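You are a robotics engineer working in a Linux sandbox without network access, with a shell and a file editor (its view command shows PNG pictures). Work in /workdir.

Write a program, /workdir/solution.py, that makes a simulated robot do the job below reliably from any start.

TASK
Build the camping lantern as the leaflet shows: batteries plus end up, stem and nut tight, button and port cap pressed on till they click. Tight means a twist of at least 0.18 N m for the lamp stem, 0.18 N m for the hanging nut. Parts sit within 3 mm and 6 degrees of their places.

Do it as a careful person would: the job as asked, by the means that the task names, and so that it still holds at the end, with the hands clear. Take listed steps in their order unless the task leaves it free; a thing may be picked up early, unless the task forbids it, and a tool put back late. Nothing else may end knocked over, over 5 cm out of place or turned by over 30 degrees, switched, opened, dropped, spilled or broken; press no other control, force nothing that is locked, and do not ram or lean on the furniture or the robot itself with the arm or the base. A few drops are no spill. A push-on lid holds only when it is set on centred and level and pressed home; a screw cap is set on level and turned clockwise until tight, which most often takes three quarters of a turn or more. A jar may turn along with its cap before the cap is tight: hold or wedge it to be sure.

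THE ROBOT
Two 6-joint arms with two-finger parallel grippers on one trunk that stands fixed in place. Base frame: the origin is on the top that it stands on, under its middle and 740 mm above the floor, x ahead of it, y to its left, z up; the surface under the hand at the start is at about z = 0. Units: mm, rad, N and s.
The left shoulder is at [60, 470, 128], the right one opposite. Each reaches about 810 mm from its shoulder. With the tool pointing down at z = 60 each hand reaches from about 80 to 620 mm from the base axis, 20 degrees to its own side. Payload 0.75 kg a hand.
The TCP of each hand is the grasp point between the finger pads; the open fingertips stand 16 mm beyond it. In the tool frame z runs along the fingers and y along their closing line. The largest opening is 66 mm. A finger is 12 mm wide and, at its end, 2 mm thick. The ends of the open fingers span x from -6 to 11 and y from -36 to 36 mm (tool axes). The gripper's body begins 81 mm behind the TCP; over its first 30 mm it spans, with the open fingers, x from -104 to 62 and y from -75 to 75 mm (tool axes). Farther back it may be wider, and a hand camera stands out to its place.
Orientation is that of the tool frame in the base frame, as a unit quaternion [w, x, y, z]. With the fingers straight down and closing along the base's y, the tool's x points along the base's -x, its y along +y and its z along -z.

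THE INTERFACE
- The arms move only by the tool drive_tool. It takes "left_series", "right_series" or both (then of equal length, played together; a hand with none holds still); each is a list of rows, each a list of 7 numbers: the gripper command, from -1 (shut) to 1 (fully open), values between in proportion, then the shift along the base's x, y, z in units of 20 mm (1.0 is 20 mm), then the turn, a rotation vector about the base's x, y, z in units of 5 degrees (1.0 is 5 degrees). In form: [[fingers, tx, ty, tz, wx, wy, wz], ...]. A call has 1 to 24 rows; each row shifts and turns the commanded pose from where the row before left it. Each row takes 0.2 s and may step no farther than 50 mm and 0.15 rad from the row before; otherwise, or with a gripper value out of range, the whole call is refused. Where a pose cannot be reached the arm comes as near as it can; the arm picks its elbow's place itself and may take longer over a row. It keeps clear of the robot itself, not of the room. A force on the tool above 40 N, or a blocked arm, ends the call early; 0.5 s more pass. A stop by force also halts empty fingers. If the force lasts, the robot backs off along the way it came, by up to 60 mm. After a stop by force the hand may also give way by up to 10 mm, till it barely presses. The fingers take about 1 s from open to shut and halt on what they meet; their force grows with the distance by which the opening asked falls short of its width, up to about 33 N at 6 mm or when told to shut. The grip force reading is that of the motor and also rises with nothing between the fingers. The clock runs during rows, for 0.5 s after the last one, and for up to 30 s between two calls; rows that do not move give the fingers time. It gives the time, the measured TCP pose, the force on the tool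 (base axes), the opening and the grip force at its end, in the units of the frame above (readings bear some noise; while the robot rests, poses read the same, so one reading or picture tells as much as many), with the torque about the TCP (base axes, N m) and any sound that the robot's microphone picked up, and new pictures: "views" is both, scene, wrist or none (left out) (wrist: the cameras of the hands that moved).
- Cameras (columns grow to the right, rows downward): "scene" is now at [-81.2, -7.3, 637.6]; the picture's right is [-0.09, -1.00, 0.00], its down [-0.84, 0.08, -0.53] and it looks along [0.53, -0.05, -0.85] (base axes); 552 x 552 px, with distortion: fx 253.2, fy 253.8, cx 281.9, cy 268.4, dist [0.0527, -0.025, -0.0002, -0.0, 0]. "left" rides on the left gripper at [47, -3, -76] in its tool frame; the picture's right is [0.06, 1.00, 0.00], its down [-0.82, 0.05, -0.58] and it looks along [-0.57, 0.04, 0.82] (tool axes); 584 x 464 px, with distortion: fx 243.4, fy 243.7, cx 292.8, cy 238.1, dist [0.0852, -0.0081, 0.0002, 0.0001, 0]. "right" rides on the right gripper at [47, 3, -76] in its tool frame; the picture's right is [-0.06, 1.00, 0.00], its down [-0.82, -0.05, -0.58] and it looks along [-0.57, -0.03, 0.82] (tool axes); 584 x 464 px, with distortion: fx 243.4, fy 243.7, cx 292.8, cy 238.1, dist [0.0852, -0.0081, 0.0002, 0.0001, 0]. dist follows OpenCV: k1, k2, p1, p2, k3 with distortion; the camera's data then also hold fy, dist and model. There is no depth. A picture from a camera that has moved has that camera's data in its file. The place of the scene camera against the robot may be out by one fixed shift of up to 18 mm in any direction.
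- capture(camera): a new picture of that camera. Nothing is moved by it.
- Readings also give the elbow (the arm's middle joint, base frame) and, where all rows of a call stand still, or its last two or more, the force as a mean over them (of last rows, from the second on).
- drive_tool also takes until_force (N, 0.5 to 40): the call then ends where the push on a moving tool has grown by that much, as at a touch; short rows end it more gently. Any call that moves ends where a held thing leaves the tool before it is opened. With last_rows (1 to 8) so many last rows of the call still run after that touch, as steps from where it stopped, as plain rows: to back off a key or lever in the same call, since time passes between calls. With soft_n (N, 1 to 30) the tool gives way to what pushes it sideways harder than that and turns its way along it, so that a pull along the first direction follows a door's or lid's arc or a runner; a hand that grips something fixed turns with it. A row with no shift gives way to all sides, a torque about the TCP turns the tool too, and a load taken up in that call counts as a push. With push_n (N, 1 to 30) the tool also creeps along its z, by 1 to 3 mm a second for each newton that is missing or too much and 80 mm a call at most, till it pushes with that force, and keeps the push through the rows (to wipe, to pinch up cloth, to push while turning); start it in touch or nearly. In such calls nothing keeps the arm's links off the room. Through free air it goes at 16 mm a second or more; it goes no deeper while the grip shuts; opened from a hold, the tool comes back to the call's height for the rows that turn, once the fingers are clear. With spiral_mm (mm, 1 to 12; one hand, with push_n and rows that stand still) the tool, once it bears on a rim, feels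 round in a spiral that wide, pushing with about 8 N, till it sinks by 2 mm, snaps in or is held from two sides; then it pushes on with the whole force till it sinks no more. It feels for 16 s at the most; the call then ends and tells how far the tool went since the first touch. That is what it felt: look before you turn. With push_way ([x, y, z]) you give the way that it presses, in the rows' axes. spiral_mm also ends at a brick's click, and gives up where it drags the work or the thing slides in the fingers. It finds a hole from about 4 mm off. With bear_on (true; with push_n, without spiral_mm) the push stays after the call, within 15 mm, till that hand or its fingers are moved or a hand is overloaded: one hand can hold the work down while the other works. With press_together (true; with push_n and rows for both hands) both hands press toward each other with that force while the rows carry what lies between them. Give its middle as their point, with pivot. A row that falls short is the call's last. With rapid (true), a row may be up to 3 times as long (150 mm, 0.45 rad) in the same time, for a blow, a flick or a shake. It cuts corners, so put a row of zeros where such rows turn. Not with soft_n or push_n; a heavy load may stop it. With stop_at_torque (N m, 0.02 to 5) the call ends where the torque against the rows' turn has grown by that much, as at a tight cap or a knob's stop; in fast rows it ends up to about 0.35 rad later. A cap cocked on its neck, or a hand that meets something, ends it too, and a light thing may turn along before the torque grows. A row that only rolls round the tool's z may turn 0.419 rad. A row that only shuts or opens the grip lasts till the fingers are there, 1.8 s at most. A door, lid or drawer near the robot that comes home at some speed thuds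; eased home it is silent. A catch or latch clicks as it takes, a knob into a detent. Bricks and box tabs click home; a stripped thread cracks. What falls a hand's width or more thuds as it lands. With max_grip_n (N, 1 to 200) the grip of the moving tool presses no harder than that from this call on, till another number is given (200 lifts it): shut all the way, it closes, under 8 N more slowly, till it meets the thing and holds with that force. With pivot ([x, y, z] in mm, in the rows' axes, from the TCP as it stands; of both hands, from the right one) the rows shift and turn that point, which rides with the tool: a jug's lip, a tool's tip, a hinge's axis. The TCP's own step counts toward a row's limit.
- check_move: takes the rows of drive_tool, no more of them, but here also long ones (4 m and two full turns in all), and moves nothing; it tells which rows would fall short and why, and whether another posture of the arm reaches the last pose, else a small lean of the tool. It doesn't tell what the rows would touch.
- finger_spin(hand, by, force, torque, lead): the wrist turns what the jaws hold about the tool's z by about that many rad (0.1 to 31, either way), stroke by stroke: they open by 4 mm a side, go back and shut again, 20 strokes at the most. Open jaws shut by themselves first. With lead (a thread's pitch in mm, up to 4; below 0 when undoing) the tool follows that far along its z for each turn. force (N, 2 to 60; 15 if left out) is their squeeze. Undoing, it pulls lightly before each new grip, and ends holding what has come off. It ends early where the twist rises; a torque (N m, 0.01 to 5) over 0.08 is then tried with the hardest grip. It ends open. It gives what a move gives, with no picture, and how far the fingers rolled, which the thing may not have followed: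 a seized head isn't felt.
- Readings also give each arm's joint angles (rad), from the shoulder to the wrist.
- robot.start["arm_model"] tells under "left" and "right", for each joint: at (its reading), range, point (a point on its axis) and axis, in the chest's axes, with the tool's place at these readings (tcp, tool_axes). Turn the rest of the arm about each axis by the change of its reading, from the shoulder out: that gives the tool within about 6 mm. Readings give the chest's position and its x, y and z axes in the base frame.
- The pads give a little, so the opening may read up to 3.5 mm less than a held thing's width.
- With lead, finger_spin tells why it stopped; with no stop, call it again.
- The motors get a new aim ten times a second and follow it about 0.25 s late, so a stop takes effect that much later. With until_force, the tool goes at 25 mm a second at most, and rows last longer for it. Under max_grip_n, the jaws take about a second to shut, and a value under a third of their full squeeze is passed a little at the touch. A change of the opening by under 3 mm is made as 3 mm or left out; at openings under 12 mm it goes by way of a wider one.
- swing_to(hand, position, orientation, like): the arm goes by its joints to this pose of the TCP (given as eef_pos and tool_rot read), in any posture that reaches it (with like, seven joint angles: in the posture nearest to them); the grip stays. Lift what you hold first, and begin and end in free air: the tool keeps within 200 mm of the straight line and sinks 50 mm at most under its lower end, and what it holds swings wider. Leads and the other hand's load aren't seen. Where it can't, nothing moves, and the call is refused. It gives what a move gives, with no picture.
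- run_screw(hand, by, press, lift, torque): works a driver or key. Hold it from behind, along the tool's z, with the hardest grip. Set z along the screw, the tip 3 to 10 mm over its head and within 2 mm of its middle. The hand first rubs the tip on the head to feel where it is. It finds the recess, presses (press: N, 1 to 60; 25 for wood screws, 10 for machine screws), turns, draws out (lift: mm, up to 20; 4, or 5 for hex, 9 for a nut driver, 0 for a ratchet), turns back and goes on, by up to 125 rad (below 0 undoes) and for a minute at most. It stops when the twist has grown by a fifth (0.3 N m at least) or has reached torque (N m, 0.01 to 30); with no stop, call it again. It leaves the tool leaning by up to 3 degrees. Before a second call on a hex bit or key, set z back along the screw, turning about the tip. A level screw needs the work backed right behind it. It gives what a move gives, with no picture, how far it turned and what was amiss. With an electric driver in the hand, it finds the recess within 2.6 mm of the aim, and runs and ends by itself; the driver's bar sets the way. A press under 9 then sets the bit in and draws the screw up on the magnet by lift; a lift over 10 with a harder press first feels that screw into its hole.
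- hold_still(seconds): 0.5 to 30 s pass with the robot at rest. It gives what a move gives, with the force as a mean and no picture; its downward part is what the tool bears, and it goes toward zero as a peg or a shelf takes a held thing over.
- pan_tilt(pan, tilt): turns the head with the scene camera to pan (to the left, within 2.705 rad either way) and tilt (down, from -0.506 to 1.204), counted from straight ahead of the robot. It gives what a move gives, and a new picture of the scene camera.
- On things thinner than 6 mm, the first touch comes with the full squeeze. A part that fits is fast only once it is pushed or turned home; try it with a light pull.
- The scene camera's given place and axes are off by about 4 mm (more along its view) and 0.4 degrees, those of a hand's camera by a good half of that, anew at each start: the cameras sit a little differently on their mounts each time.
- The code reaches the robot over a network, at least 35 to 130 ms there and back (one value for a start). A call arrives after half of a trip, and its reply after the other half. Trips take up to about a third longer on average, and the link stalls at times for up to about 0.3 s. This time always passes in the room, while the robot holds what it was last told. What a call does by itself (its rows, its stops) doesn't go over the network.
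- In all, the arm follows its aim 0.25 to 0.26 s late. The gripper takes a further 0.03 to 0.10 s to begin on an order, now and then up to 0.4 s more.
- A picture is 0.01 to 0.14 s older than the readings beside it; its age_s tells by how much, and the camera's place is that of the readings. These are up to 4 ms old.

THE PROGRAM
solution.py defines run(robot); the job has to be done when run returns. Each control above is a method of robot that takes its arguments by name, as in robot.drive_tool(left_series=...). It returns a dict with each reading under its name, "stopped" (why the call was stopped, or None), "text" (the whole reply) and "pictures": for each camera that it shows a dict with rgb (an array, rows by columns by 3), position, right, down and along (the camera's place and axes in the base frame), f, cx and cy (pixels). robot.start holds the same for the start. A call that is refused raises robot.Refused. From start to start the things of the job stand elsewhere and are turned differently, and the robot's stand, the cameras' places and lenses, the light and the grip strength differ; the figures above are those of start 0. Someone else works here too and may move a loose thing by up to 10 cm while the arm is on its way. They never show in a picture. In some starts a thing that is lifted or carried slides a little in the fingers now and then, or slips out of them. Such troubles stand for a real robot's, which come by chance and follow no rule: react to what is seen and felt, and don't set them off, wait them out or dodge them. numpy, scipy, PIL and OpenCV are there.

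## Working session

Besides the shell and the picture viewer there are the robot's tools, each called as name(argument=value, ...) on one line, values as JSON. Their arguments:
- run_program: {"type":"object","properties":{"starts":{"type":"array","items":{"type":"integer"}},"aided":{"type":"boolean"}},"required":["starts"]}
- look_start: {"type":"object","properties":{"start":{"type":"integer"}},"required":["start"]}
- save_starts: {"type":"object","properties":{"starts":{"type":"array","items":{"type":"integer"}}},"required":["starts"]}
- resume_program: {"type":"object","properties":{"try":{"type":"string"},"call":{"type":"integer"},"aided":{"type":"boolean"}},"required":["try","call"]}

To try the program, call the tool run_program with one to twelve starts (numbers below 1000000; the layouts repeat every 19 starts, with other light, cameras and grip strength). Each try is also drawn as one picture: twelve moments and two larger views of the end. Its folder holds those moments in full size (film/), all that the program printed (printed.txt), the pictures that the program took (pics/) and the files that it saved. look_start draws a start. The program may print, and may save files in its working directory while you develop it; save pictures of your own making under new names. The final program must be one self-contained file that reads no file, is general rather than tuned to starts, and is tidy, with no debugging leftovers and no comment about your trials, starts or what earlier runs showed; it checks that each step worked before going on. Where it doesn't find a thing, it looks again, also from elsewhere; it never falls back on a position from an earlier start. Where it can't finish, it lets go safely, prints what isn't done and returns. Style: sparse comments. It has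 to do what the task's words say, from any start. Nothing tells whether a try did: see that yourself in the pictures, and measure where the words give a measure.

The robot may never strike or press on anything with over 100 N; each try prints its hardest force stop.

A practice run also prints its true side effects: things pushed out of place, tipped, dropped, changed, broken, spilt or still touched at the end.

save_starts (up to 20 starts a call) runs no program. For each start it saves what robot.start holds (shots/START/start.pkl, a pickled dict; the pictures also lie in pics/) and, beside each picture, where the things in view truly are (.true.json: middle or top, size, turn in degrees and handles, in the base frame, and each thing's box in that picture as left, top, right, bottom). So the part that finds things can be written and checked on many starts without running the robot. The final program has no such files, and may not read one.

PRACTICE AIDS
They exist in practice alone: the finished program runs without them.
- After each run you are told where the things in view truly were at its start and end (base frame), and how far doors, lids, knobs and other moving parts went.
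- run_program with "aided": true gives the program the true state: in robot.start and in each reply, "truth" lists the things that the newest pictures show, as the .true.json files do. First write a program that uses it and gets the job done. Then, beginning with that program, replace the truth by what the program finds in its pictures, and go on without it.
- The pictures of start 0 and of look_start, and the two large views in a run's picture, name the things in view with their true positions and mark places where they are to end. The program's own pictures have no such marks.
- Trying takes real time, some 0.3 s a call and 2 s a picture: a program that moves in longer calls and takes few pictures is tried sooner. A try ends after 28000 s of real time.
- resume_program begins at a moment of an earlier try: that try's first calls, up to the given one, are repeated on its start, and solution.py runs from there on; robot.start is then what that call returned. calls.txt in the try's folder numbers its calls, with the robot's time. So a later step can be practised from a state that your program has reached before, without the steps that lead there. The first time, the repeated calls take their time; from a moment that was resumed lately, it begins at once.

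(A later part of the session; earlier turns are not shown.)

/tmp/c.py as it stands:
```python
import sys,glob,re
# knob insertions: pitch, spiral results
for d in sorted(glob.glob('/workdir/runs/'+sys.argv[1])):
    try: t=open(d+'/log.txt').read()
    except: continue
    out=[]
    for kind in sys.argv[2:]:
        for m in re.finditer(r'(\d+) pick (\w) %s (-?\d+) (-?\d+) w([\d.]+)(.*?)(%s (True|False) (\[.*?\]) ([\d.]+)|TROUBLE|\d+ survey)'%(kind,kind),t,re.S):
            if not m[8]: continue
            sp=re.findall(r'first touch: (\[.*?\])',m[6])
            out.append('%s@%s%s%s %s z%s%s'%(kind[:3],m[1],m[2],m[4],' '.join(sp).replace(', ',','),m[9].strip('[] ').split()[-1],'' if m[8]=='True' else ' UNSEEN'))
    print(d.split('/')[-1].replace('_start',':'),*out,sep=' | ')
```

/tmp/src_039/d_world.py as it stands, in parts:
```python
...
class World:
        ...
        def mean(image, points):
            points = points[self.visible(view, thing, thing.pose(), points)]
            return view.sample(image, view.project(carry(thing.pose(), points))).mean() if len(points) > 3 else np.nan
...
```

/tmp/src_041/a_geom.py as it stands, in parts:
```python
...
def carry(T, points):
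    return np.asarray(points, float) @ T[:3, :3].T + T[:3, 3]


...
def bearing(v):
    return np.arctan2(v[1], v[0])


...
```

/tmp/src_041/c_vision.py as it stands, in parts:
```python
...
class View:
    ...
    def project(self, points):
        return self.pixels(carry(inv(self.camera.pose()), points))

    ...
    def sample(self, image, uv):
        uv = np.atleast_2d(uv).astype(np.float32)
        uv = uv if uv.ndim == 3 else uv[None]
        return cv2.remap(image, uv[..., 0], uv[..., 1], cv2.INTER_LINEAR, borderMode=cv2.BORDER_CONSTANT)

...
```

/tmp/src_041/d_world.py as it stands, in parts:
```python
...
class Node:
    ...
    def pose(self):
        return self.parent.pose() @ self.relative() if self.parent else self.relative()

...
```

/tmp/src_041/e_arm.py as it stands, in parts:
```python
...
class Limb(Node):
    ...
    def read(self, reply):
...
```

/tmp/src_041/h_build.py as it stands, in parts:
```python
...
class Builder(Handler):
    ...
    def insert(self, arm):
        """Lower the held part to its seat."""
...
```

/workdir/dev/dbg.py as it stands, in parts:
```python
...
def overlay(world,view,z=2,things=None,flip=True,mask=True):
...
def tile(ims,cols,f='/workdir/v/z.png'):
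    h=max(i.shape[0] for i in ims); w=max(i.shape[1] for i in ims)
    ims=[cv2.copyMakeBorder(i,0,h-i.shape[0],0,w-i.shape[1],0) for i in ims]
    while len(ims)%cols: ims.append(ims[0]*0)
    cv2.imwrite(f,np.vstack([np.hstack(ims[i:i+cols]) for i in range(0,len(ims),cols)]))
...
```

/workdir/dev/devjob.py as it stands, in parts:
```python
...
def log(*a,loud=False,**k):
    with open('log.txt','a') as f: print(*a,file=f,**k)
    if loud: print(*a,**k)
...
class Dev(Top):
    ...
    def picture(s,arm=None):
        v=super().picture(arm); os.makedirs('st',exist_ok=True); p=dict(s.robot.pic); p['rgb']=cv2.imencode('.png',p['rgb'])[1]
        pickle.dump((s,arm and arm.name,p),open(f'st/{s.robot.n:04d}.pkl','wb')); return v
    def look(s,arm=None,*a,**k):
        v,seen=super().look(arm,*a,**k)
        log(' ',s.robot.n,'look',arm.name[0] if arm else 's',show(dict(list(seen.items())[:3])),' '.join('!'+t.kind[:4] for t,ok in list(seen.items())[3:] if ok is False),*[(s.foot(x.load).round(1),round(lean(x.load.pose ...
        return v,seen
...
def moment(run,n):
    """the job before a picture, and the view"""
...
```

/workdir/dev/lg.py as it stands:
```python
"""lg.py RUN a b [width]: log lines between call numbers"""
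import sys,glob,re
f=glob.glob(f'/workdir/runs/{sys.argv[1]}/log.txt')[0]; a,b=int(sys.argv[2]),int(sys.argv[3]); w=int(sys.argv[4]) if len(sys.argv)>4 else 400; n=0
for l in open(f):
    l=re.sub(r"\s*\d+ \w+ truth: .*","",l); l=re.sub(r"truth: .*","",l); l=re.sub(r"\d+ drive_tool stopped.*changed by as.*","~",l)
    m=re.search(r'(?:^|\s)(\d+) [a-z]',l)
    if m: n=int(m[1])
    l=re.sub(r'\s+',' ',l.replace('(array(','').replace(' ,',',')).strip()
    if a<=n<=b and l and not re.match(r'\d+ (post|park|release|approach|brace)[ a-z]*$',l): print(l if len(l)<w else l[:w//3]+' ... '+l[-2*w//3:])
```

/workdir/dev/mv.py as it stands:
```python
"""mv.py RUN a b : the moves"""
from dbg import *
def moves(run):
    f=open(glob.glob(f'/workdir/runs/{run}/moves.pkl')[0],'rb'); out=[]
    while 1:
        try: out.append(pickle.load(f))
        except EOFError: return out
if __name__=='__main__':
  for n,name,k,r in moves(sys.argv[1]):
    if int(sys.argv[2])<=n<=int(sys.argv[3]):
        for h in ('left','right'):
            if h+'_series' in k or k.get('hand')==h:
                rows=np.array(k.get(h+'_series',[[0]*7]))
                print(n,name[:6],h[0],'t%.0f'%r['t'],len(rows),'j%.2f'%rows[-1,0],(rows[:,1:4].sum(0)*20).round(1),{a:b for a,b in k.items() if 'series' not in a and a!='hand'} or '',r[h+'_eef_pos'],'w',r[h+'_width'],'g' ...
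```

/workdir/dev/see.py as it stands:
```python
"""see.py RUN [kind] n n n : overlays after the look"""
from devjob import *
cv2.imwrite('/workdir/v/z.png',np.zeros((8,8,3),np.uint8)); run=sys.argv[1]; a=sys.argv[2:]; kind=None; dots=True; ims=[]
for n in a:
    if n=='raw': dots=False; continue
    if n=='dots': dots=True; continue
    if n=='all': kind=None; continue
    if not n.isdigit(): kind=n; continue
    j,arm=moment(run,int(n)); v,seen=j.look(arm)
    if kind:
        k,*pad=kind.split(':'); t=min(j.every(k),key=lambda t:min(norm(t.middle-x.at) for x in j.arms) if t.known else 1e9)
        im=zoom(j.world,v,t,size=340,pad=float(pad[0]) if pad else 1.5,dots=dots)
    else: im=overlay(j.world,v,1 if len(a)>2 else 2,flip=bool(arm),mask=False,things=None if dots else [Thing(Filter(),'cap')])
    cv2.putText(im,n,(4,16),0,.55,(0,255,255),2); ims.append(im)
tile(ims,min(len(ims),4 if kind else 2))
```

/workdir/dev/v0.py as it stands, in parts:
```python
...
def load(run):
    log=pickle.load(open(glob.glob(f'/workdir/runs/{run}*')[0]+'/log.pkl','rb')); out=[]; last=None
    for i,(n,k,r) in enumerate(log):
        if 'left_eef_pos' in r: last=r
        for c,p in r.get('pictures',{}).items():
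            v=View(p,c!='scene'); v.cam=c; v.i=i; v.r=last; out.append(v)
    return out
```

View /workdir/v/z.png

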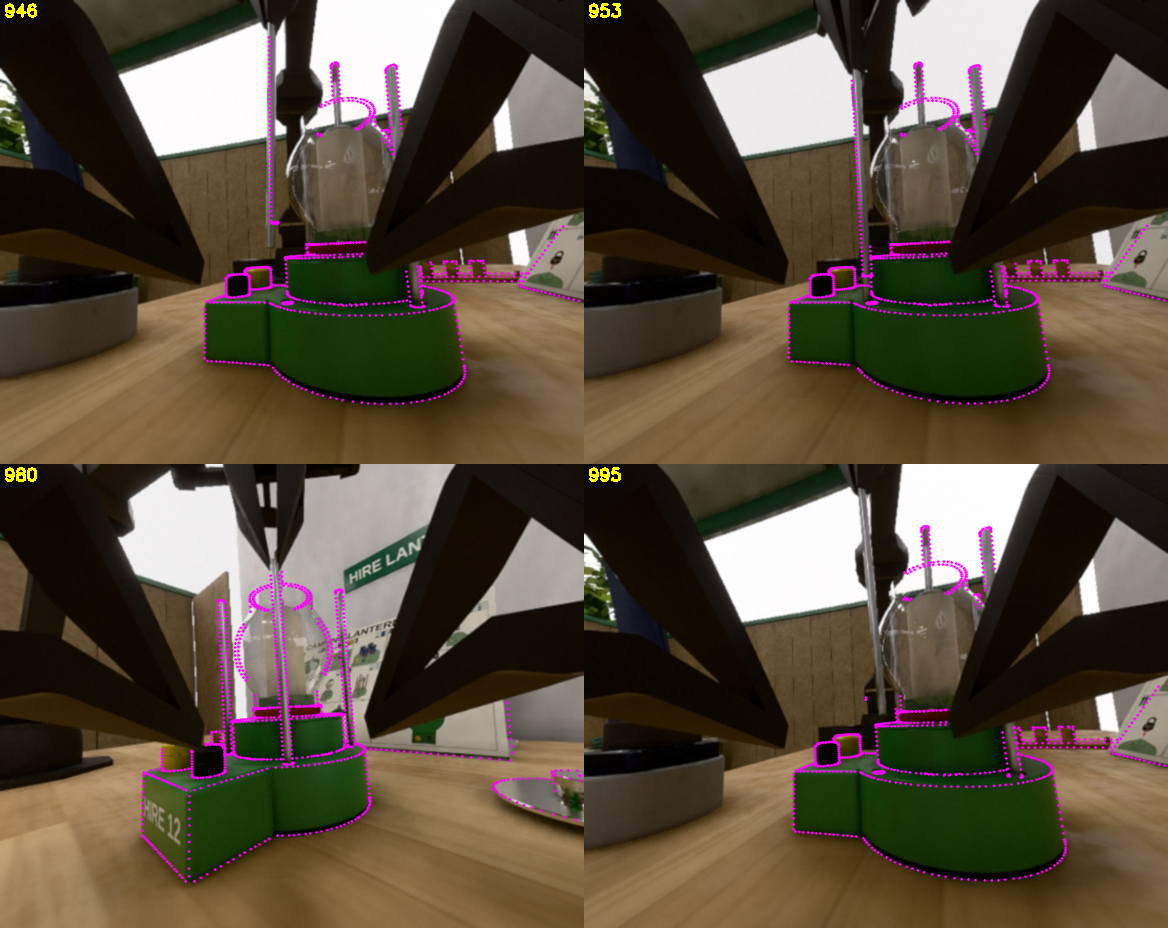

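```bash
cd /workdir/dev; python lg.py 041_start72 975 1080 260; python lg.py 041_start50 925 985 260
```

```text
976 look l leaf:0.92,0
977 look r base:0.70,0 cove:0.70,0 !rod
979 look l leaf:0.85,1
980 look r base:0.67,2 cove:0.74,0 !rod
rod True [ 0.5 0.7 18.9] 0.4
981 install rod [ 0.5 0.7 18.9] tilt 0.4
981 install rod
981 survey
986 look s leaf:0.77,0 base:0.81,1 hood:0.78,0 !cove
986 survey
986 pick l rod -6 10
988 look l rod:0.74,0 rack:0.61,0
990 look l rod:0.70,0 rack:0.59,1
993 look l rod:0.69,0 base:0.65,0
998 look l rod:0.57,5 rack:0.58,0 [ 239., -281., 66.5]), 2.8, 0.5740959, 4.8)
998 pick l rod -6 10 w4.8
1003 look l base:0.85,0 leaf:0.82,1 [-40.2, -37.8, 87.8]), 1.0, 0.45238483, 4.8)
1004 look r base:0.63,1 leaf:0.75,1 [-41., -38.9, 87.4]), 1.5, 0.5183677, 4.8)
(-1.5 -2.5 74.9 F7)(1.3 -1.5 60.7 F4)(-1.9 -0.4 56.7 F14)(-3.7 1.2 56.4 F17)(-2.8 0.5 56.4 F18)~ 1011 look l base:0.90,0 leaf:0.76,0 !rod [-40.4, -38.2, 56. ]), 0.3, False, 4.8)
1012 look r base:0.63,0 leaf:0.70,3 [-43.1, -41., 55.9]), 1.9, 0.69588095, 4.8)
1014 look l base:0.86,0 !rod [-42.9, -41.1, 55.8]), 1.9, False, 4.8)
1015 look r base:0.64,2 [-43., -41.2, 55.7]), 1.9, None, 4.8)
(-3.7 -1.0 56.0 F8)(-2.4 0.3 56.0 F8)(-1.5 1.6 56.0 F9)~ 1021 look l base:0.86,0 [-38.7, -42., 56.6]), 1.7, 0.50452757, 4.8)
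1022 look r base:0.60,2 [-38.6, -41.9, 56.4]), 1.7, None, 4.8)
(-2.3 -0.5 56.8 F-9)(-2.2 -0.7 54.4 F-5)(0.0 0.6 51.4 F-9)~ 1027 look l base:0.87,0 [-40.7, -41.4, 58.1]), 1.5, 0.57701534, 4.8)
1028 look r base:0.63,2 [-40.6, -41.5, 57.8]), 1.4, None, 4.8)
1030 look l base:0.91,0 [-45., -47.3, 58.6]), 4.0, 0.79889596, 4.8)
1031 look r base:0.63,1 leaf:0.79,2 [-39.1, -40.1, 59.7]), 1.3, 0.7832142, 4.8)
(-0.6 -1.4 59.6 F-7)(-3.4 0.7 56.9 F7)(-2.9 0.7 56.4 F3)(-1.7 0.3 56.3 F7)(-1.6 0.7 56.3 F10)(-0.6 0.3 56.2 F13)~ 1040 look l base:0.88,0 [-41.4, -43.8, 65.1]), 2.8, 0.7333775, 4.8)
1041 look r base:0.63,1 leaf:0.78,0 !rod [-41.5, -43.9, 65.3]), 2.8, False, 4.8)
(-4.9 0.7 58.2 F-3)(-3.8 0.3 58.2 F3)~ 1045 look l base:0.87,0 [-43.1, -39.9, 59.9]), 1.6, 0.5216981, 4.8)
1046 look r base:0.66,1 leaf:0.78,0 [-37.6, -33.4, 60.8]), 1.3, 0.774188, 4.8)
1046 detour r 55
1050 look l base:0.92,0 [-37.6, -33.3, 62.6]), 1.5, 0.6185766, 4.8)
1051 look r base:0.72,1 cove:0.52,0 stem:0.87,1 [-37.5, -33.3, 62.6]), 1.5, None, 4.8)
(-1.5 4.1 62.4 F11)(-2.3 1.0 62.1 F12)(-1.1 0.1 62.4 F7)(-1.8 0.2 62.4 F7)~ 1058 look l base:0.89,0 [-46.8, -45.2, 61.2]), 4.1, 0.7740259, 4.8)
1059 look r base:0.71,0 cove:0.49,0 stem:0.77,0 [-46.7, -45.2, 61.1]), 4.1, None, 4.8)
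(-7.2 -2.6 60.5 F5)~ 1062 look l base:0.90,0 [-41.7, -40.7, 64.4]), 1.1, 0.57596385, 4.8)
1063 look r base:0.71,1 cove:0.50,0 stem:0.85,0 [-41.6, -40.6, 64.3]), 1.1, None, 4.8)
1063 detour r 71
1067 look l base:0.87,0 [-40.2, -41.8, 65.3]), 0.9, 0.6239147, 4.8)
1068 look r base:0.59,1 leaf:0.47,1 [-40.2, -41.7, 65.3]), 0.9, None, 4.8)
(-1.9 -1.4 64.4 F3)(-1.9 0.8 63.8 F4)(-2.7 1.1 63.6 F0)(-3.7 2.4 63.5 F18)(-2.2 1.8 63.7 F11)~ 1076 look l base:0.80,2 [-42.7, -37., 92.3]), 1.1, 0.7915479, 4.8)
1077 look r base:0.58,1 leaf:0.52,0 [-42.7, -37., 92.2]), 1.1, None, 4.8)
1077 install rod TROUBLE the rod does not go on
1077 install rod
1077 survey
929 look s leaf:0.84,0 base:0.76,0 hood:0.73,0 !seal
929 survey
929 pick l rod -20 10
931 look l rod:0.75,0 rack:0.65,2
933 look l rod:0.73,0 rack:0.63,1
936 look l rod:0.77,0 rack:0.64,0
942 look l rod:0.75,4 rack:0.62,0 [-246.7, -284., 65.7]), 3.1, 0.7471193, 4.5)
942 pick l rod -20 10 w4.5
947 look l base:0.85,1 cove:0.48,0 stem:0.74,1 [ 31.9, -33.8, 89.5]), 3.3, 0.8204832, 4.5)
948 look r base:0.73,1 cove:0.70,0 [ 31.9, -33.7, 89.1]), 3.1, 0.7008225, 4.5)
(-3.0 2.1 78.9 F6)(-0.6 1.0 67.3 F6)(-0.7 -0.3 55.6 F4)(-0.2 0.2 52.0 F3)(-0.7 -0.9 50.9 F4) 954 look l base:0.79,1 cove:0.50,0 stem:0.70,0 [ 39.9, -41., 49.6]), 1.1, 0.81963307, 4.5)
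955 look r base:0.71,0 cove:0.66,0 [ 39.7, -40.8, 49.2]), 1.2, 0.5310375, 4.5)
(0.1 0.4 46.9 F1)(-0.1 -1.1 44.7 F4)(1.0 0.9 44.9 F4)(0.5 -1.0 40.3 F3)(1.0 0.1 38.3 F4)(0.8 0.6 36.1 F4)(0.4 0.7 28.4 F4)(-0.4 -0.8 23.0 F4) 964 look l base:0.71,1 cove:0.47,0 stem:0.74,3 [ 37.4, -38.1, 23.5]), 0.6, 0.8698345, 4.5)
965 look r base:0.72,1 cove:0.66,0 [ 38.4, -39.1, 23.3]), 0.2, 0.69353473, 4.5)
(0.0 -0.4 23.2 F2)(0.4 0.6 20.8 F2)(0.1 1.0 18.9 F3)
972 look l base:0.72,1 cove:0.47,0 stem:0.75,1
973 look r base:0.72,0 cove:0.68,0 !rod
979 install rod TROUBLE the rod is not in the grip
979 install rod
979 survey
984 look s leaf:0.85,0 base:0.75,0 hood:0.71,0 !seal
984 survey
984 install rod [ 0.5 1. 23.8] tilt 4.6
984 install reflector
984 survey
985 look s leaf:0.85,0 base:0.76,0 hood:0.72,0 !seal
985 survey
985 pick r reflector 55 20
```

```bash
cd /workdir/dev; cat > /tmp/t6.py <<'EOF'
import sys; sys.path.insert(0,'/workdir/dev')
from devjob import *
ims=[]
for run,n in [('041_start35',939),('041_start35',945),('041_start72',998),('041_start72',1003),('041_start72',1011),('041_start50',942),('041_start50',947),('041_start50',964)]:
    j,arm=moment(run,n); v=j.picture(arm); u,w=v.project(carry(arm.pose(),[(2.5,0,2)]))[0].astype(int)
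    im=cv2.resize(v.rgb[w-55:w+55,u-25:u+25][::-1,::-1,::-1].astype(np.uint8),None,fx=3,fy=3,interpolation=cv2.INTER_CUBIC); cv2.putText(im,str(n),(4,16),0,.55,(0,255,255),2); ims.append(im)
tile(ims,8); a=cv2.imread('/workdir/v/z.png')
ims=[]
for n in (1004,1012,1031):
    j,arm=moment('041_start72',n); v,_=j.look(arm); ims.append(overlay(j.world,v,1,flip=True,mask=False)[:,92:492])
cv2.imwrite('/workdir/v/z.png',np.vstack([a,np.hstack(ims)]))
EOF
python /tmp/t6.py
```

```text
(no output)
```

View /workdir/v/z.png

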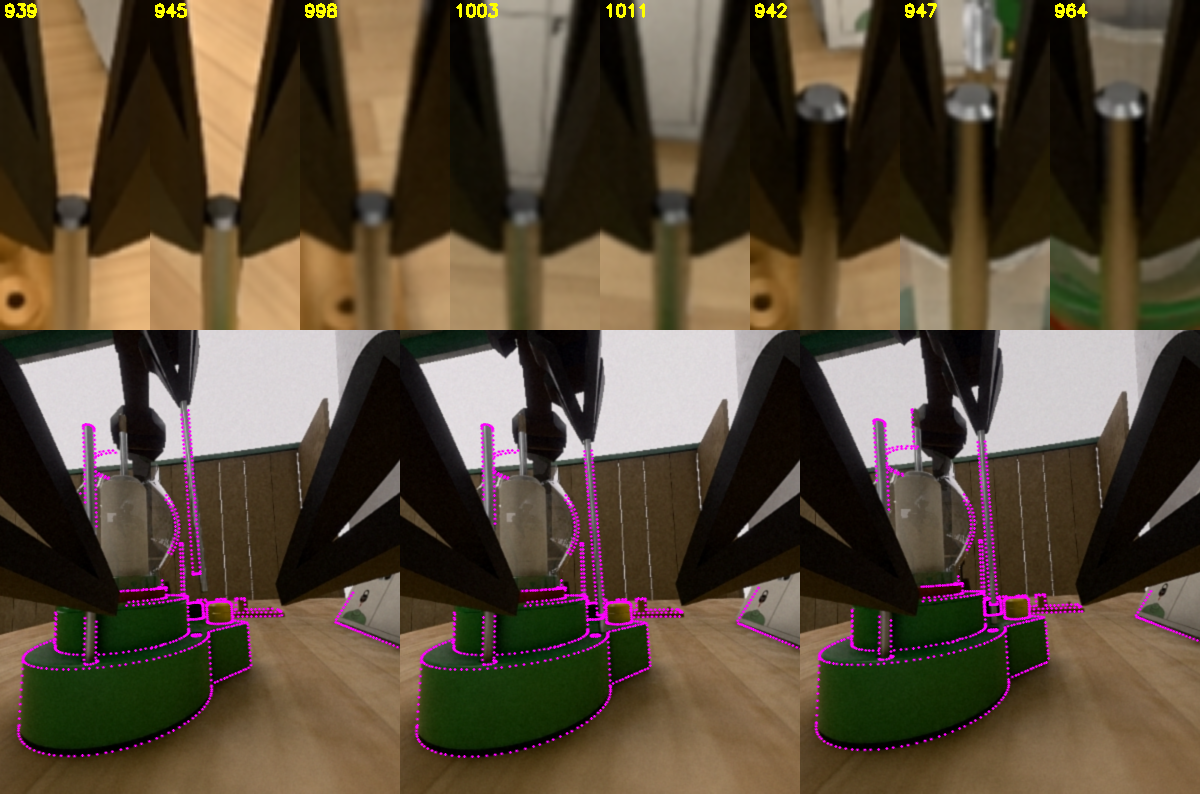

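```bash
cd /workdir/dev; cat > /tmp/t7.py <<'EOF'
import sys; sys.path.insert(0,'/workdir/dev')
from devjob import *
import re
out=[]
for d in sorted(glob.glob('/workdir/runs/04*')+glob.glob('/workdir/runs/039*')):
    run=d.split('/')[-1]
    for n in re.findall(r'(\d+) pick \w rod \S+ \S+ w',open(d+'/log.txt').read()):
        j,arm=moment(run,int(n)); v,_=j.look(arm,arm.load); rod=arm.load
        P=carry(rod.pose(),Z*np.arange(175,132,-.5)[:,None])[:,None]+np.arange(-5,5.1,.5)[:,None]*arm.pose()[:3,1]
        out.append((run,int(n),v.sample(v.rgb,v.project(P)),v.sample(v.feature,v.project(P))))
pickle.dump(out,open('/tmp/strips.pkl','wb')); print(len(out))
ims=[cv2.resize(o[2][...,::-1].astype(np.uint8),None,fx=2,fy=2) for o in out]
tile(ims,30)
EOF
python /tmp/t7.py
```

```text
116
```

View /workdir/v/z.png

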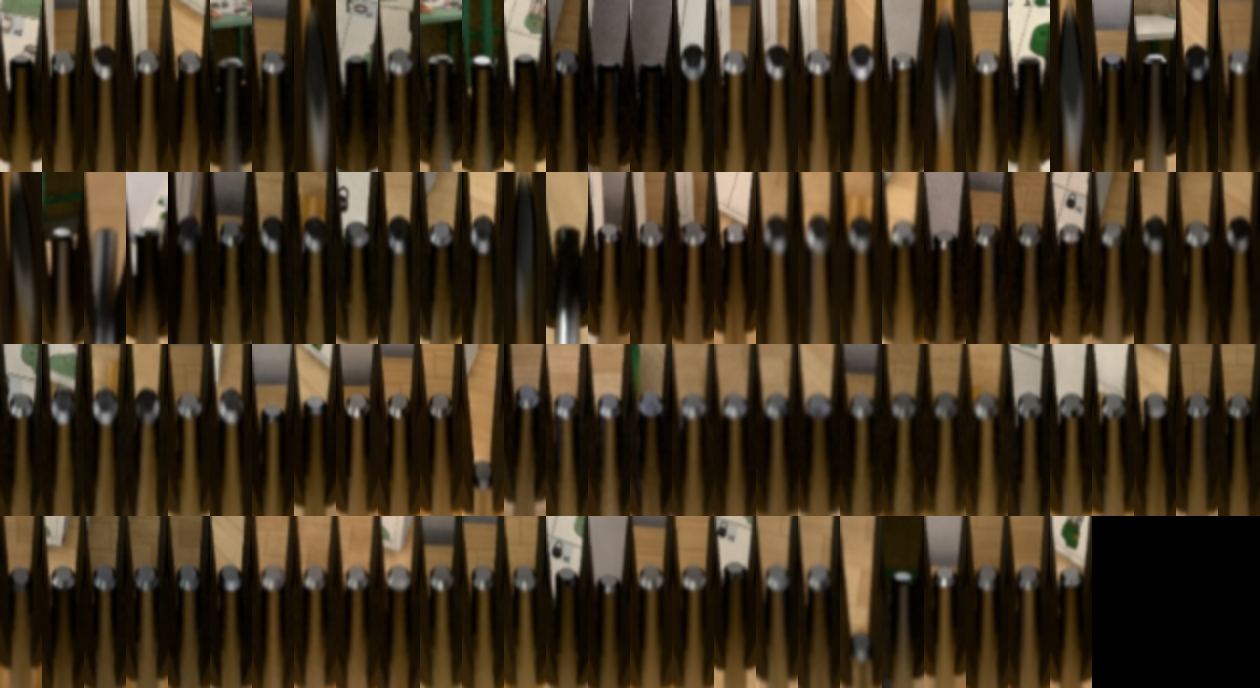

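```bash
cd /workdir/dev; python - <<'EOF'
import pickle,numpy as np
out=pickle.load(open('/tmp/strips.pkl','rb')); s=np.arange(175,132,-.5); k=(s<=155)&(s>=150)
r=sorted([(round(float(np.median(f[k][:,[6,7,13,14],0].mean(1)))),round(float(np.median(np.minimum(f[k][:,[6,7],0].mean(1),f[k][:,[13,14],0].mean(1))))),round(float(f[:16,8:13,0].mean())),i) for i,(run,n,rgb,f) in enumerate(out)])
print(r[::-1][:16])
EOF
python lg.py 041_start50 965 980 200; python mv.py 041_start50 966 979; python see.py 041_start50 dots all 972 973
```

```text
[(115, 97, 116, 110), (100, 93, 97, 71), (74, 52, 112, 32), (59, 48, 56, 22), (33, 31, 51, 25), (25, 22, 23, 30), (25, 19, 113, 49), (24, 23, 28, 7), (23, 23, 39, 42), (19, 15, 111, 48), (19, 7, 96, 88), (18, 17, 106, 83), (18, 16, 117, 74), (18, 15, 112, 57), (18, 12, 107, 82), (18, 11, 101, 81)]
965 look r base:0.72,1 cove:0.66,0 [ 38.4, -39.1, 23.3]), 0.2, 0.69353473, 4.5)
(0.0 -0.4 23.2 F2)(0.4 0.6 20.8 F2)(0.1 1.0 18.9 F3)
972 look l base:0.72,1 cove:0.47,0 stem:0.75,1
973 look r base:0.72,0 cove:0.68,0 !rod
979 install rod TROUBLE the rod is not in the grip
979 install rod
979 survey
966 drive_ l t1672 4 j-1.00 [ 0.2 -0.7 -1.2]  [194.3, 53.3, 176.3] w 4.5 g 33.0 F [1.2, -10.2, 2.5]  
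967 drive_ l t1674 4 j-1.00 [-0.  -0.5 -1.1]  [194.4, 52.9, 173.9] w 4.5 g 33.6 F [2.7, -15.0, 2.4]  
968 drive_ l t1675 4 j-1.00 [-0.1 -0.2 -1.5]  [194.8, 52.8, 172.0] w 4.5 g 33.0 F [3.5, -15.6, 2.8]  
969 drive_ l t1677 9 j-1.00 [0. 0. 0.] {'max_grip_n': 1} [195.2, 52.3, 171.7] w 5.6 g 3.7 F [2.8, -14.1, 2.2]  
970 drive_ l t1680 9 j-0.48 [0. 0. 0.] {'max_grip_n': 1} [195.2, 52.3, 171.7] w 16.4 g 0.1 F [3.1, -14.3, 2.3]  
971 drive_ l t1681 1 j-0.48 [0. 0. 0.] {'max_grip_n': 200} [195.2, 52.3, 171.7] w 16.4 g 0.0 F [2.9, -14.4, 2.6]  
974 drive_ l t1683 4 j-0.09 [0. 0. 0.] {'max_grip_n': 200} [195.2, 52.3, 171.7] w 29.4 g 0.0 F [3.2, -13.4, 1.4]  
975 drive_ l t1684 4 j-0.09 [ 9.6 -4.5  0.6]  [202.7, 51.4, 178.6] w 29.4 g 0.1 F [-4.3, 12.9, -4.5]  
976 drive_ l t1686 4 j-0.09 [ 2.9 -2.5 -0.5]  [206.0, 48.8, 177.4] w 29.4 g 0.1 F [-3.2, 13.5, -5.2]  
977 drive_ l t1687 4 j-0.09 [ 0.5 -0.8  0.3]  [206.4, 47.9, 177.4] w 29.4 g 0.1 F [-3.3, 13.7, -5.5]  
978 drive_ l t1689 4 j-1.00 [0. 0. 0.] {'max_grip_n': 200} [206.7, 47.3, 177.7] w 0.0 g 25.7 F [-4.1, 13.0, -4.3]  
979 drive_ l t1691 4 j-0.33 [0. 0. 0.] {'max_grip_n': 200} [206.9, 47.4, 177.7] w 22.0 g 0.0 F [-3.1, 8.1, -2.0]  
```

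View /workdir/v/z.png

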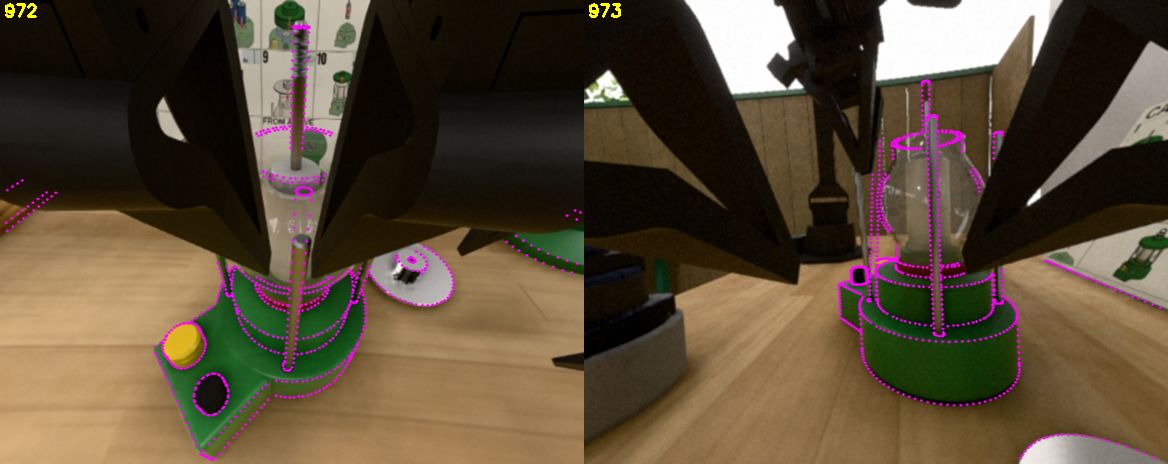

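```bash
cd /workdir/dev; for d in ../runs/041_*; do r=$(basename $d); echo $r $(grep "^rod " $d/log.txt | awk '{print $2,$NF}') "| hood calls" $(grep -E "^[0-9]+ install hood" $d/log.txt | awk '{print $1}' | tr '\n' ' ') "| refl" $(grep -E "^[0-9]+ install reflector" $d/log.txt | awk '{print $1}' | tr '\n' ' '); done; python lg.py 041_start50 1060 1110 300 | grep -v survey; python lg.py 041_start56 1036 1056 200
```

```text
041_start35 True 0.5 True 0.1 True 0.3 | hood calls 1137 1191 | refl 1061 1078 1082 1137
041_start38 True 0.3 True 0.1 True 0.3 True 0.3 | hood calls 1204 1260 | refl 1144 1204
041_start41 True 0.6 True 0.3 True 0.4 False 2.4 | hood calls 1246 1310 | refl 1199 1246
041_start43 True 0.2 True 0.3 True 0.3 True 0.3 | hood calls 1138 1199 | refl 1086 1138
041_start47 True 0.2 True 0.2 True 2.1 True 0.2 | hood calls 1139 1198 | refl 1081 1139
041_start50 True 0.2 True 0.1 True 0.1 | hood calls 1034 1093 | refl 984 1034
041_start51 True 1.5 True 1.2 True 0.0 True 0.1 | hood calls 1206 1265 | refl 1129 1145 1149 1206
041_start56 True 0.7 True 1.0 True 0.2 True 0.1 | hood calls 1104 1164 | refl 1003 1048 1049 1104
041_start58 True 0.4 True 0.1 True 3.2 False 0.9 | hood calls 1127 1207 | refl 1071 1127
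041_start59 True 2.8 True 0.4 True 0.1 True 0.1 | hood calls 1130 1194 | refl 1079 1130
041_start72 True 0.6 True 0.4 True 2.5 True 0.3 | hood calls 1678 1734 | refl 1616 1678
041_start74 True 0.0 True 0.2 True 0.2 True 2.8 | hood calls 1216 1278 | refl 1167 1216
(0.1 -0.8 222.0 F6)(0.2 -0.2 220.8 F6)(-0.7 -0.0 218.8 F6)(0.1 0.3 216.0 F5)(0.9 -0.3 214.2 F3)(0.3  ...  F-1)(-0.4 0.3 179.6 F6)(-0.5 0.3 179.6 F7)(-0.7 0.5 179.4 F5)~(-1.3 -0.2 175.2 F7)(-1.4 0.1 175.4 F6)(-1.3 0.0 175.5 F12)~ 1085 drive_tool the right tool went since the first touch: [5.1, -3.8, -1.5]
~
1091 look r hood:0.72,7
1092 look l hood:0.88,5 cove:0.96,0 !rod !rod
hood True [ -0.4 -0. 171.7] 0.8
1093 install hood [ -0.4 -0. 171.7] tilt 0.8
1093 install nut
1098 look s leaf:0.85,0 base:0.80,1 hood:0.75,1 !cove !seal
1098 hunt nut
1101 look r base:0.68,0 cove:0.51,0
1101 hunt nut [ 101. -257. 16.] lean 90 yaw -53
1101 pick r nut -53 0
1103 look r nut:0.72,0
1105 look r nut:0.76,0
1108 look r nut:0.62,0
(-0.4 1.1 227.1 F7)(-0.4 -0.2 226.0 F8)(0.6 1.0 223.4 F10)(-0.2 0. ... 4 -0.1 222.5 F5)(-0.4 -0.1 222.5 F-3)(-0.4 -0.1 222.5 F5)~ 1040 drive_tool the right tool went since the first touch: [-0.6, 0.1, 0.0]
~(-1.1 1.0 172.5 F-6)(-1.0 1.0 172.5 F-5)(-1.0 0.9 172.5 F-6)(-0.9 0.9 172.4 F-3)(-0.9 0.9 172.4 F1)~
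1048 drive_tool stopped: stopped in row 4 (right hand): the held thing left the tool; the comma
1048 release r TROUBLE the right arm stopped in row 4 (right hand): the held thing left the tool;
1048 install reflector TROUBLE the right arm stopped in row 4 (right hand): the held thing left the tool;
1049 install reflector
1049 survey
1049 detour l 45
1054 look s leaf:0.82,0 base:0.72,0 hood:0.80,0 !cove
1054 survey
1054 pick l reflector -66 10
```

```bash
cd /workdir/dev; python lg.py 041_start58 100 155 260 | grep -v survey; python lg.py 041_start58 1228 1262 300 | grep -v survey;  python lg.py 041_start58 1354 1400 160 | grep -v "survey\|detour"; python /tmp/c.py '041_*' button cap | tail -30
```

```text
100 look r cap:0.92,0 leaf:0.80,3 !base:0.52,7 [204.1, 47.3, 57.9]), 0.2, 0.9210264, 16.2)
100 pick r cap 77 0 w16.2
104 look r base:0.78,4 [ 17.5, -78.5, 72.5]), 1.3, 0.9471648, 16.2)
105 look l base:0.74,4 !cap [ 17.5, -78.5, 72.6]), 1.3, False, 16.2)
(1.1 -0.5 61.3 F4)(0.5 0.2 59.4 F5) 108 look r base:0.70,0 [ 20.3, -84.7, 59.8]), 0.3, 0.85575765, 17.4)
109 look l base:0.74,0 [ 19.8, -84.5, 58. ]), 2.4, 0.6371535, 17.4)
(-2.0 -0.6 53.8 F-1)(0.4 -1.3 50.6 F-2)(0.0 -0.1 49.5 F-2)(-0.3 -0.4 47.2 F-2)(-0.6 -0.1 45.5 F-1)(-0.4 0.1 44.1 F-2)
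120 look r base:0.77,0
121 look l base:0.74,0
cap True [-0.2 0. 42.9] 0.5
127 look r base:0.78,1
128 look l base:0.90,0
~ 135 look r base:0.80,0
136 look l base:0.90,1
cap True [-0.3 0.1 43. ] 0.2
137 install cap TROUBLE the cap did not click
137 install cap
142 look s leaf:0.89,0 hood:0.82,0 cove:0.81,1
148 look r base:0.65,1 refl:0.73,1
149 look l base:0.80,1
153 drive_tool heard: snap
~155 install cap [ 0. -0. 41.5] tilt 0.0
155 install battery
1232 look r !hood:0.67,62 [ 3.3, 1.5, 235. ]), 1.6, 0.75112265, 31.9)
1233 look l !hood:0.30,64 !rod !rod !seal !nut [ 4.1, 0.8, 235.4]), 1.5, False, 31.9)
1234 look r !hood:0.14,51 [ 4.2, 0.8, 235.3]), 1.6, 0.7480913, 31.9)
1235 look l !hood:0.21,65 !cove !rod !rod !seal !nut [ 4.3, 0.7, 235.3]), 1.6, False, 31.9)
(1.9 0.1 232.6 F3)(1.0 0.7 232.3 F3)(-0.3 0.1 228.3 F4)(-0.9 -0.3 227.8 F5)(-0.6 -1.0 226.0 F5)(0.6 -0.3 224.7 F4)(0.3 -0.1 221.2 F3)
1244 drive_tool heard: thud
1247 look r !hood:0.33,50 !nut
1248 look l !hood:0.20,69 !cove !rod !rod !seal !nut
1248 install nut TROUBLE the base is not where it was
1248 install nut
1252 look s leaf:0.95,0 rack:0.69,0
1254 look s leaf:0.96,2 rack:0.68,0
1256 look s leaf:0.96,4 rack:0.66,1
1256 hunt base
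1259 look l
1354 look l rack:0.74,4
1354 hunt base TROUBLE the base is nowhere to be seen
1354 install nut TROUBLE the base is nowhere to be seen
1354 install nut
1356 look s leaf:0.96,1 rack:0.68,0
1356 hunt base
1359 look r
1359 hunt base [210. -16. 50.] lean 0 yaw -29
1359 approach nut TROUBLE no hand gets at the fitted nut
1359 install nut TROUBLE no hand gets at the fitted nut
1359 install nut
1362 look s leaf:0.96,0 base:0.88,3 hood:0.81,1 !nut
1368 look l hood:0.89,3 !nut
1369 look r hood:0.85,2 !rod !nut
[-154.9 0.08 z237.9] 1378 look l hood:0.86,0 !nut
1391 look l base:0.96,0 hood:0.89,1 !nut
1392 look r base:0.60,1 !rod
nut False [ 0. 0. 212.] 0.0
1397 look s leaf:0.96,0 base:0.86,1 hood:0.77,1
1397 install nut TROUBLE the nut fell off
1397 install nut
1398 look s leaf:0.96,0 base:0.87,0 hood:0.77,0
1398 hunt nut
041:35 | but@65l10  z42.9 | cap@119r0  z42.6
041:38 | but@133r-20  z42.7 | cap@187r0  z43.
041:41 | but@128r0  z42.6 | cap@181r0  z43.
041:43 | but@114r0  z43.2 | cap@166r0  z43.1
041:47 | but@100r0  z43.2 | cap@152r0  z43.
041:50 | but@65l0  z42.9 | cap@116r10  z42.9
041:51 | but@127r20  z42.9 | cap@182r20  z43.
041:56 | but@65r30  z42.7 | cap@125r20  z43.1
041:58 | but@44l10  z43.3 | cap@100r0  z42.9
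041:59 | but@116l-10  z43. | cap@187r0  z42.3
041:72 | but@126r20  z42.5 | cap@176r30  z43.1
041:74 | but@126r0  z43.1 | cap@177r-10  z42.9
```

```bash
cd /workdir/dev; python lg.py 041_start58 1140 1232 420 | grep -v survey; cat > /tmp/b.py <<'EOF'
import sys; sys.path.insert(0,'/workdir/dev')
from devjob import *
run=sys.argv[1]; last=None
for f in sorted(glob.glob(f'/workdir/runs/{run}/st/*.pkl')):
    j=pickle.load(open(f,'rb'))[0]; p=np.r_[j.base.at[:2],bearing(j.base.pose()[:3,0])/DEG]
    if last is None or norm(p-last)>4: print(f[-8:-4],p.round(),end='; '); last=p
EOF
python /tmp/b.py 041_start58
```

```text
1144 look r hood:0.82,1 [528.6, 5.1, 51.2]), 0.5, 0.8249208, 42.9)
1144 pick r hood 18 20 w42.9
1149 look r hood:0.76,0 [ -1.1, 6.1, 249.8]), 0.5, 0.7609848, 42.9)
1150 look l hood:0.94,2 !rod [ 0.5, 6.8, 249.8]), 0.5, 0.9371834, 42.9)
(1.4 1.1 236.1 F7)(0.1 0.1 225.9 F6)(-0.4 0.5 223.6 F6) 1154 look r hood:0.75,0 [ -0.4, 0.6, 223.6]), 0.7, 0.75101125, 42.9)
1155 look l hood:0.93,0 !rod [ -0.6, 0.5, 223.4]), 0.7, 0.93442166, 42.9)
(0.2 0.3 222.0 F5)(0.4 -0.6 220.8 F7)(0.3 -0.3 218.7 F5)(0.2 -0.1 216.1 F6)(0.1 0.3 214.5 F5)(0.4 -0.0 212.5 F6)(0.2 0.0 210.9 F3)(-0.7 -0.5 ... (0.5 0.4 188.1 F3)(0.8 -0.0 185.0 F4)(0.9 -0.2 183.5 F6)(0.6 0.6 183.5 F6)(0.8 0.0 182.0 F3)(0.7 0.0 180.4 F5)(0.7 0.3 179.5 F6)(0.5 0.4 179.3 F8)(0.4 0.5 179.3 F10)(0.4 0.7 179.3 F5)(0.4 0.5 179.0 F12)~ 1182 drive_tool the right tool went since the first touch: [2.1, -3.8, -2.7]
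~(3.5 0.0 175.2 F10)(3.7 0.1 175.2 F10)(3.2 2.4 175.5 F10)~ 1188 drive_tool the right tool went since the first touch: [8.0, -1.0, -0.5]
~ 1190 drive_tool the right tool went since the first touch: [4.4, -0.5, 0.2]
~
1196 look r !hood:0.42,34 !stem
1197 look l !hood:0.38,15 !stem !rod !rod
hood False [ 0. 0. 175.9] 0.0
1203 look s leaf:0.84,0 !base:0.22,4 !cove:0.29,0 !rod !rod !refl !seal !butt !cap
1205 look s leaf:0.91,1 !base:0.27,5 !cove:0.33,0 !rod !rod !rod !refl !seal !cap
1207 look s leaf:0.89,3 !base:0.17,2 !cove:0.28,0 !rod !rod !refl !seal !butt !cap
1207 install hood [ 0. -0. 175.9] tilt 0.0
1207 install nut
1209 look s leaf:0.96,2 !base:0.24,3 !hood:0.22,1 !cove !seal !cap
1209 hunt nut
1211 look r
1211 hunt nut [ 276. -298. 16.] lean 90 yaw 120
1211 pick r nut 120 -30
1214 look r nut:0.76,0
1216 look r nut:0.74,0
1219 look r nut:0.67,1
1227 look r nut:0.74,0 [ 248.4, -200., 75.7]), 90.3, 0.74480695, 31.9)
1227 pick r nut 120 -30 w31.9
1232 look r !hood:0.67,62 [ 3.3, 1.5, 235. ]), 1.6, 0.75112265, 31.9)
0007 [0. 0. 0.]; 0010 [209. -13. -43.]; 0012 [205.  -4. -43.]; 0034 [197.   1. -43.]; 1203 [200.   6. -42.]; 1207 [200.   5. -37.]; 1274 [221.   2. -29.]; 
```

```bash
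cd /workdir/runs/041_start35; ls; ls film | head -20; ls pics | tail -3; tail -3 calls.txt | cut -c1-300; tail -5 printed.txt
```

```text
calls.txt
film
film.png
log.txt
mark1362.pkl
moves.pkl
pics
printed.txt
solution.py
st
00_0s.png
01_87s.png
02_168s.png
03_369s.png
04_589s.png
05_859s.png
06_1118s.png
07_1416s.png
08_1630s.png
09_1845s.png
10_1997s.png
11_2433s.png
993_left.png
998_left.json
998_left.png
1360 2425.1 s drive_tool
1361 2430.6 s drive_tool
1362 2433.2 s drive_tool
983 install rod TROUBLE the rod does not go home
1056 install rod TROUBLE the rod is not in the grip
1078 install reflector TROUBLE the reflector slipped in the fingers
END 1362
MARK 1362 
```

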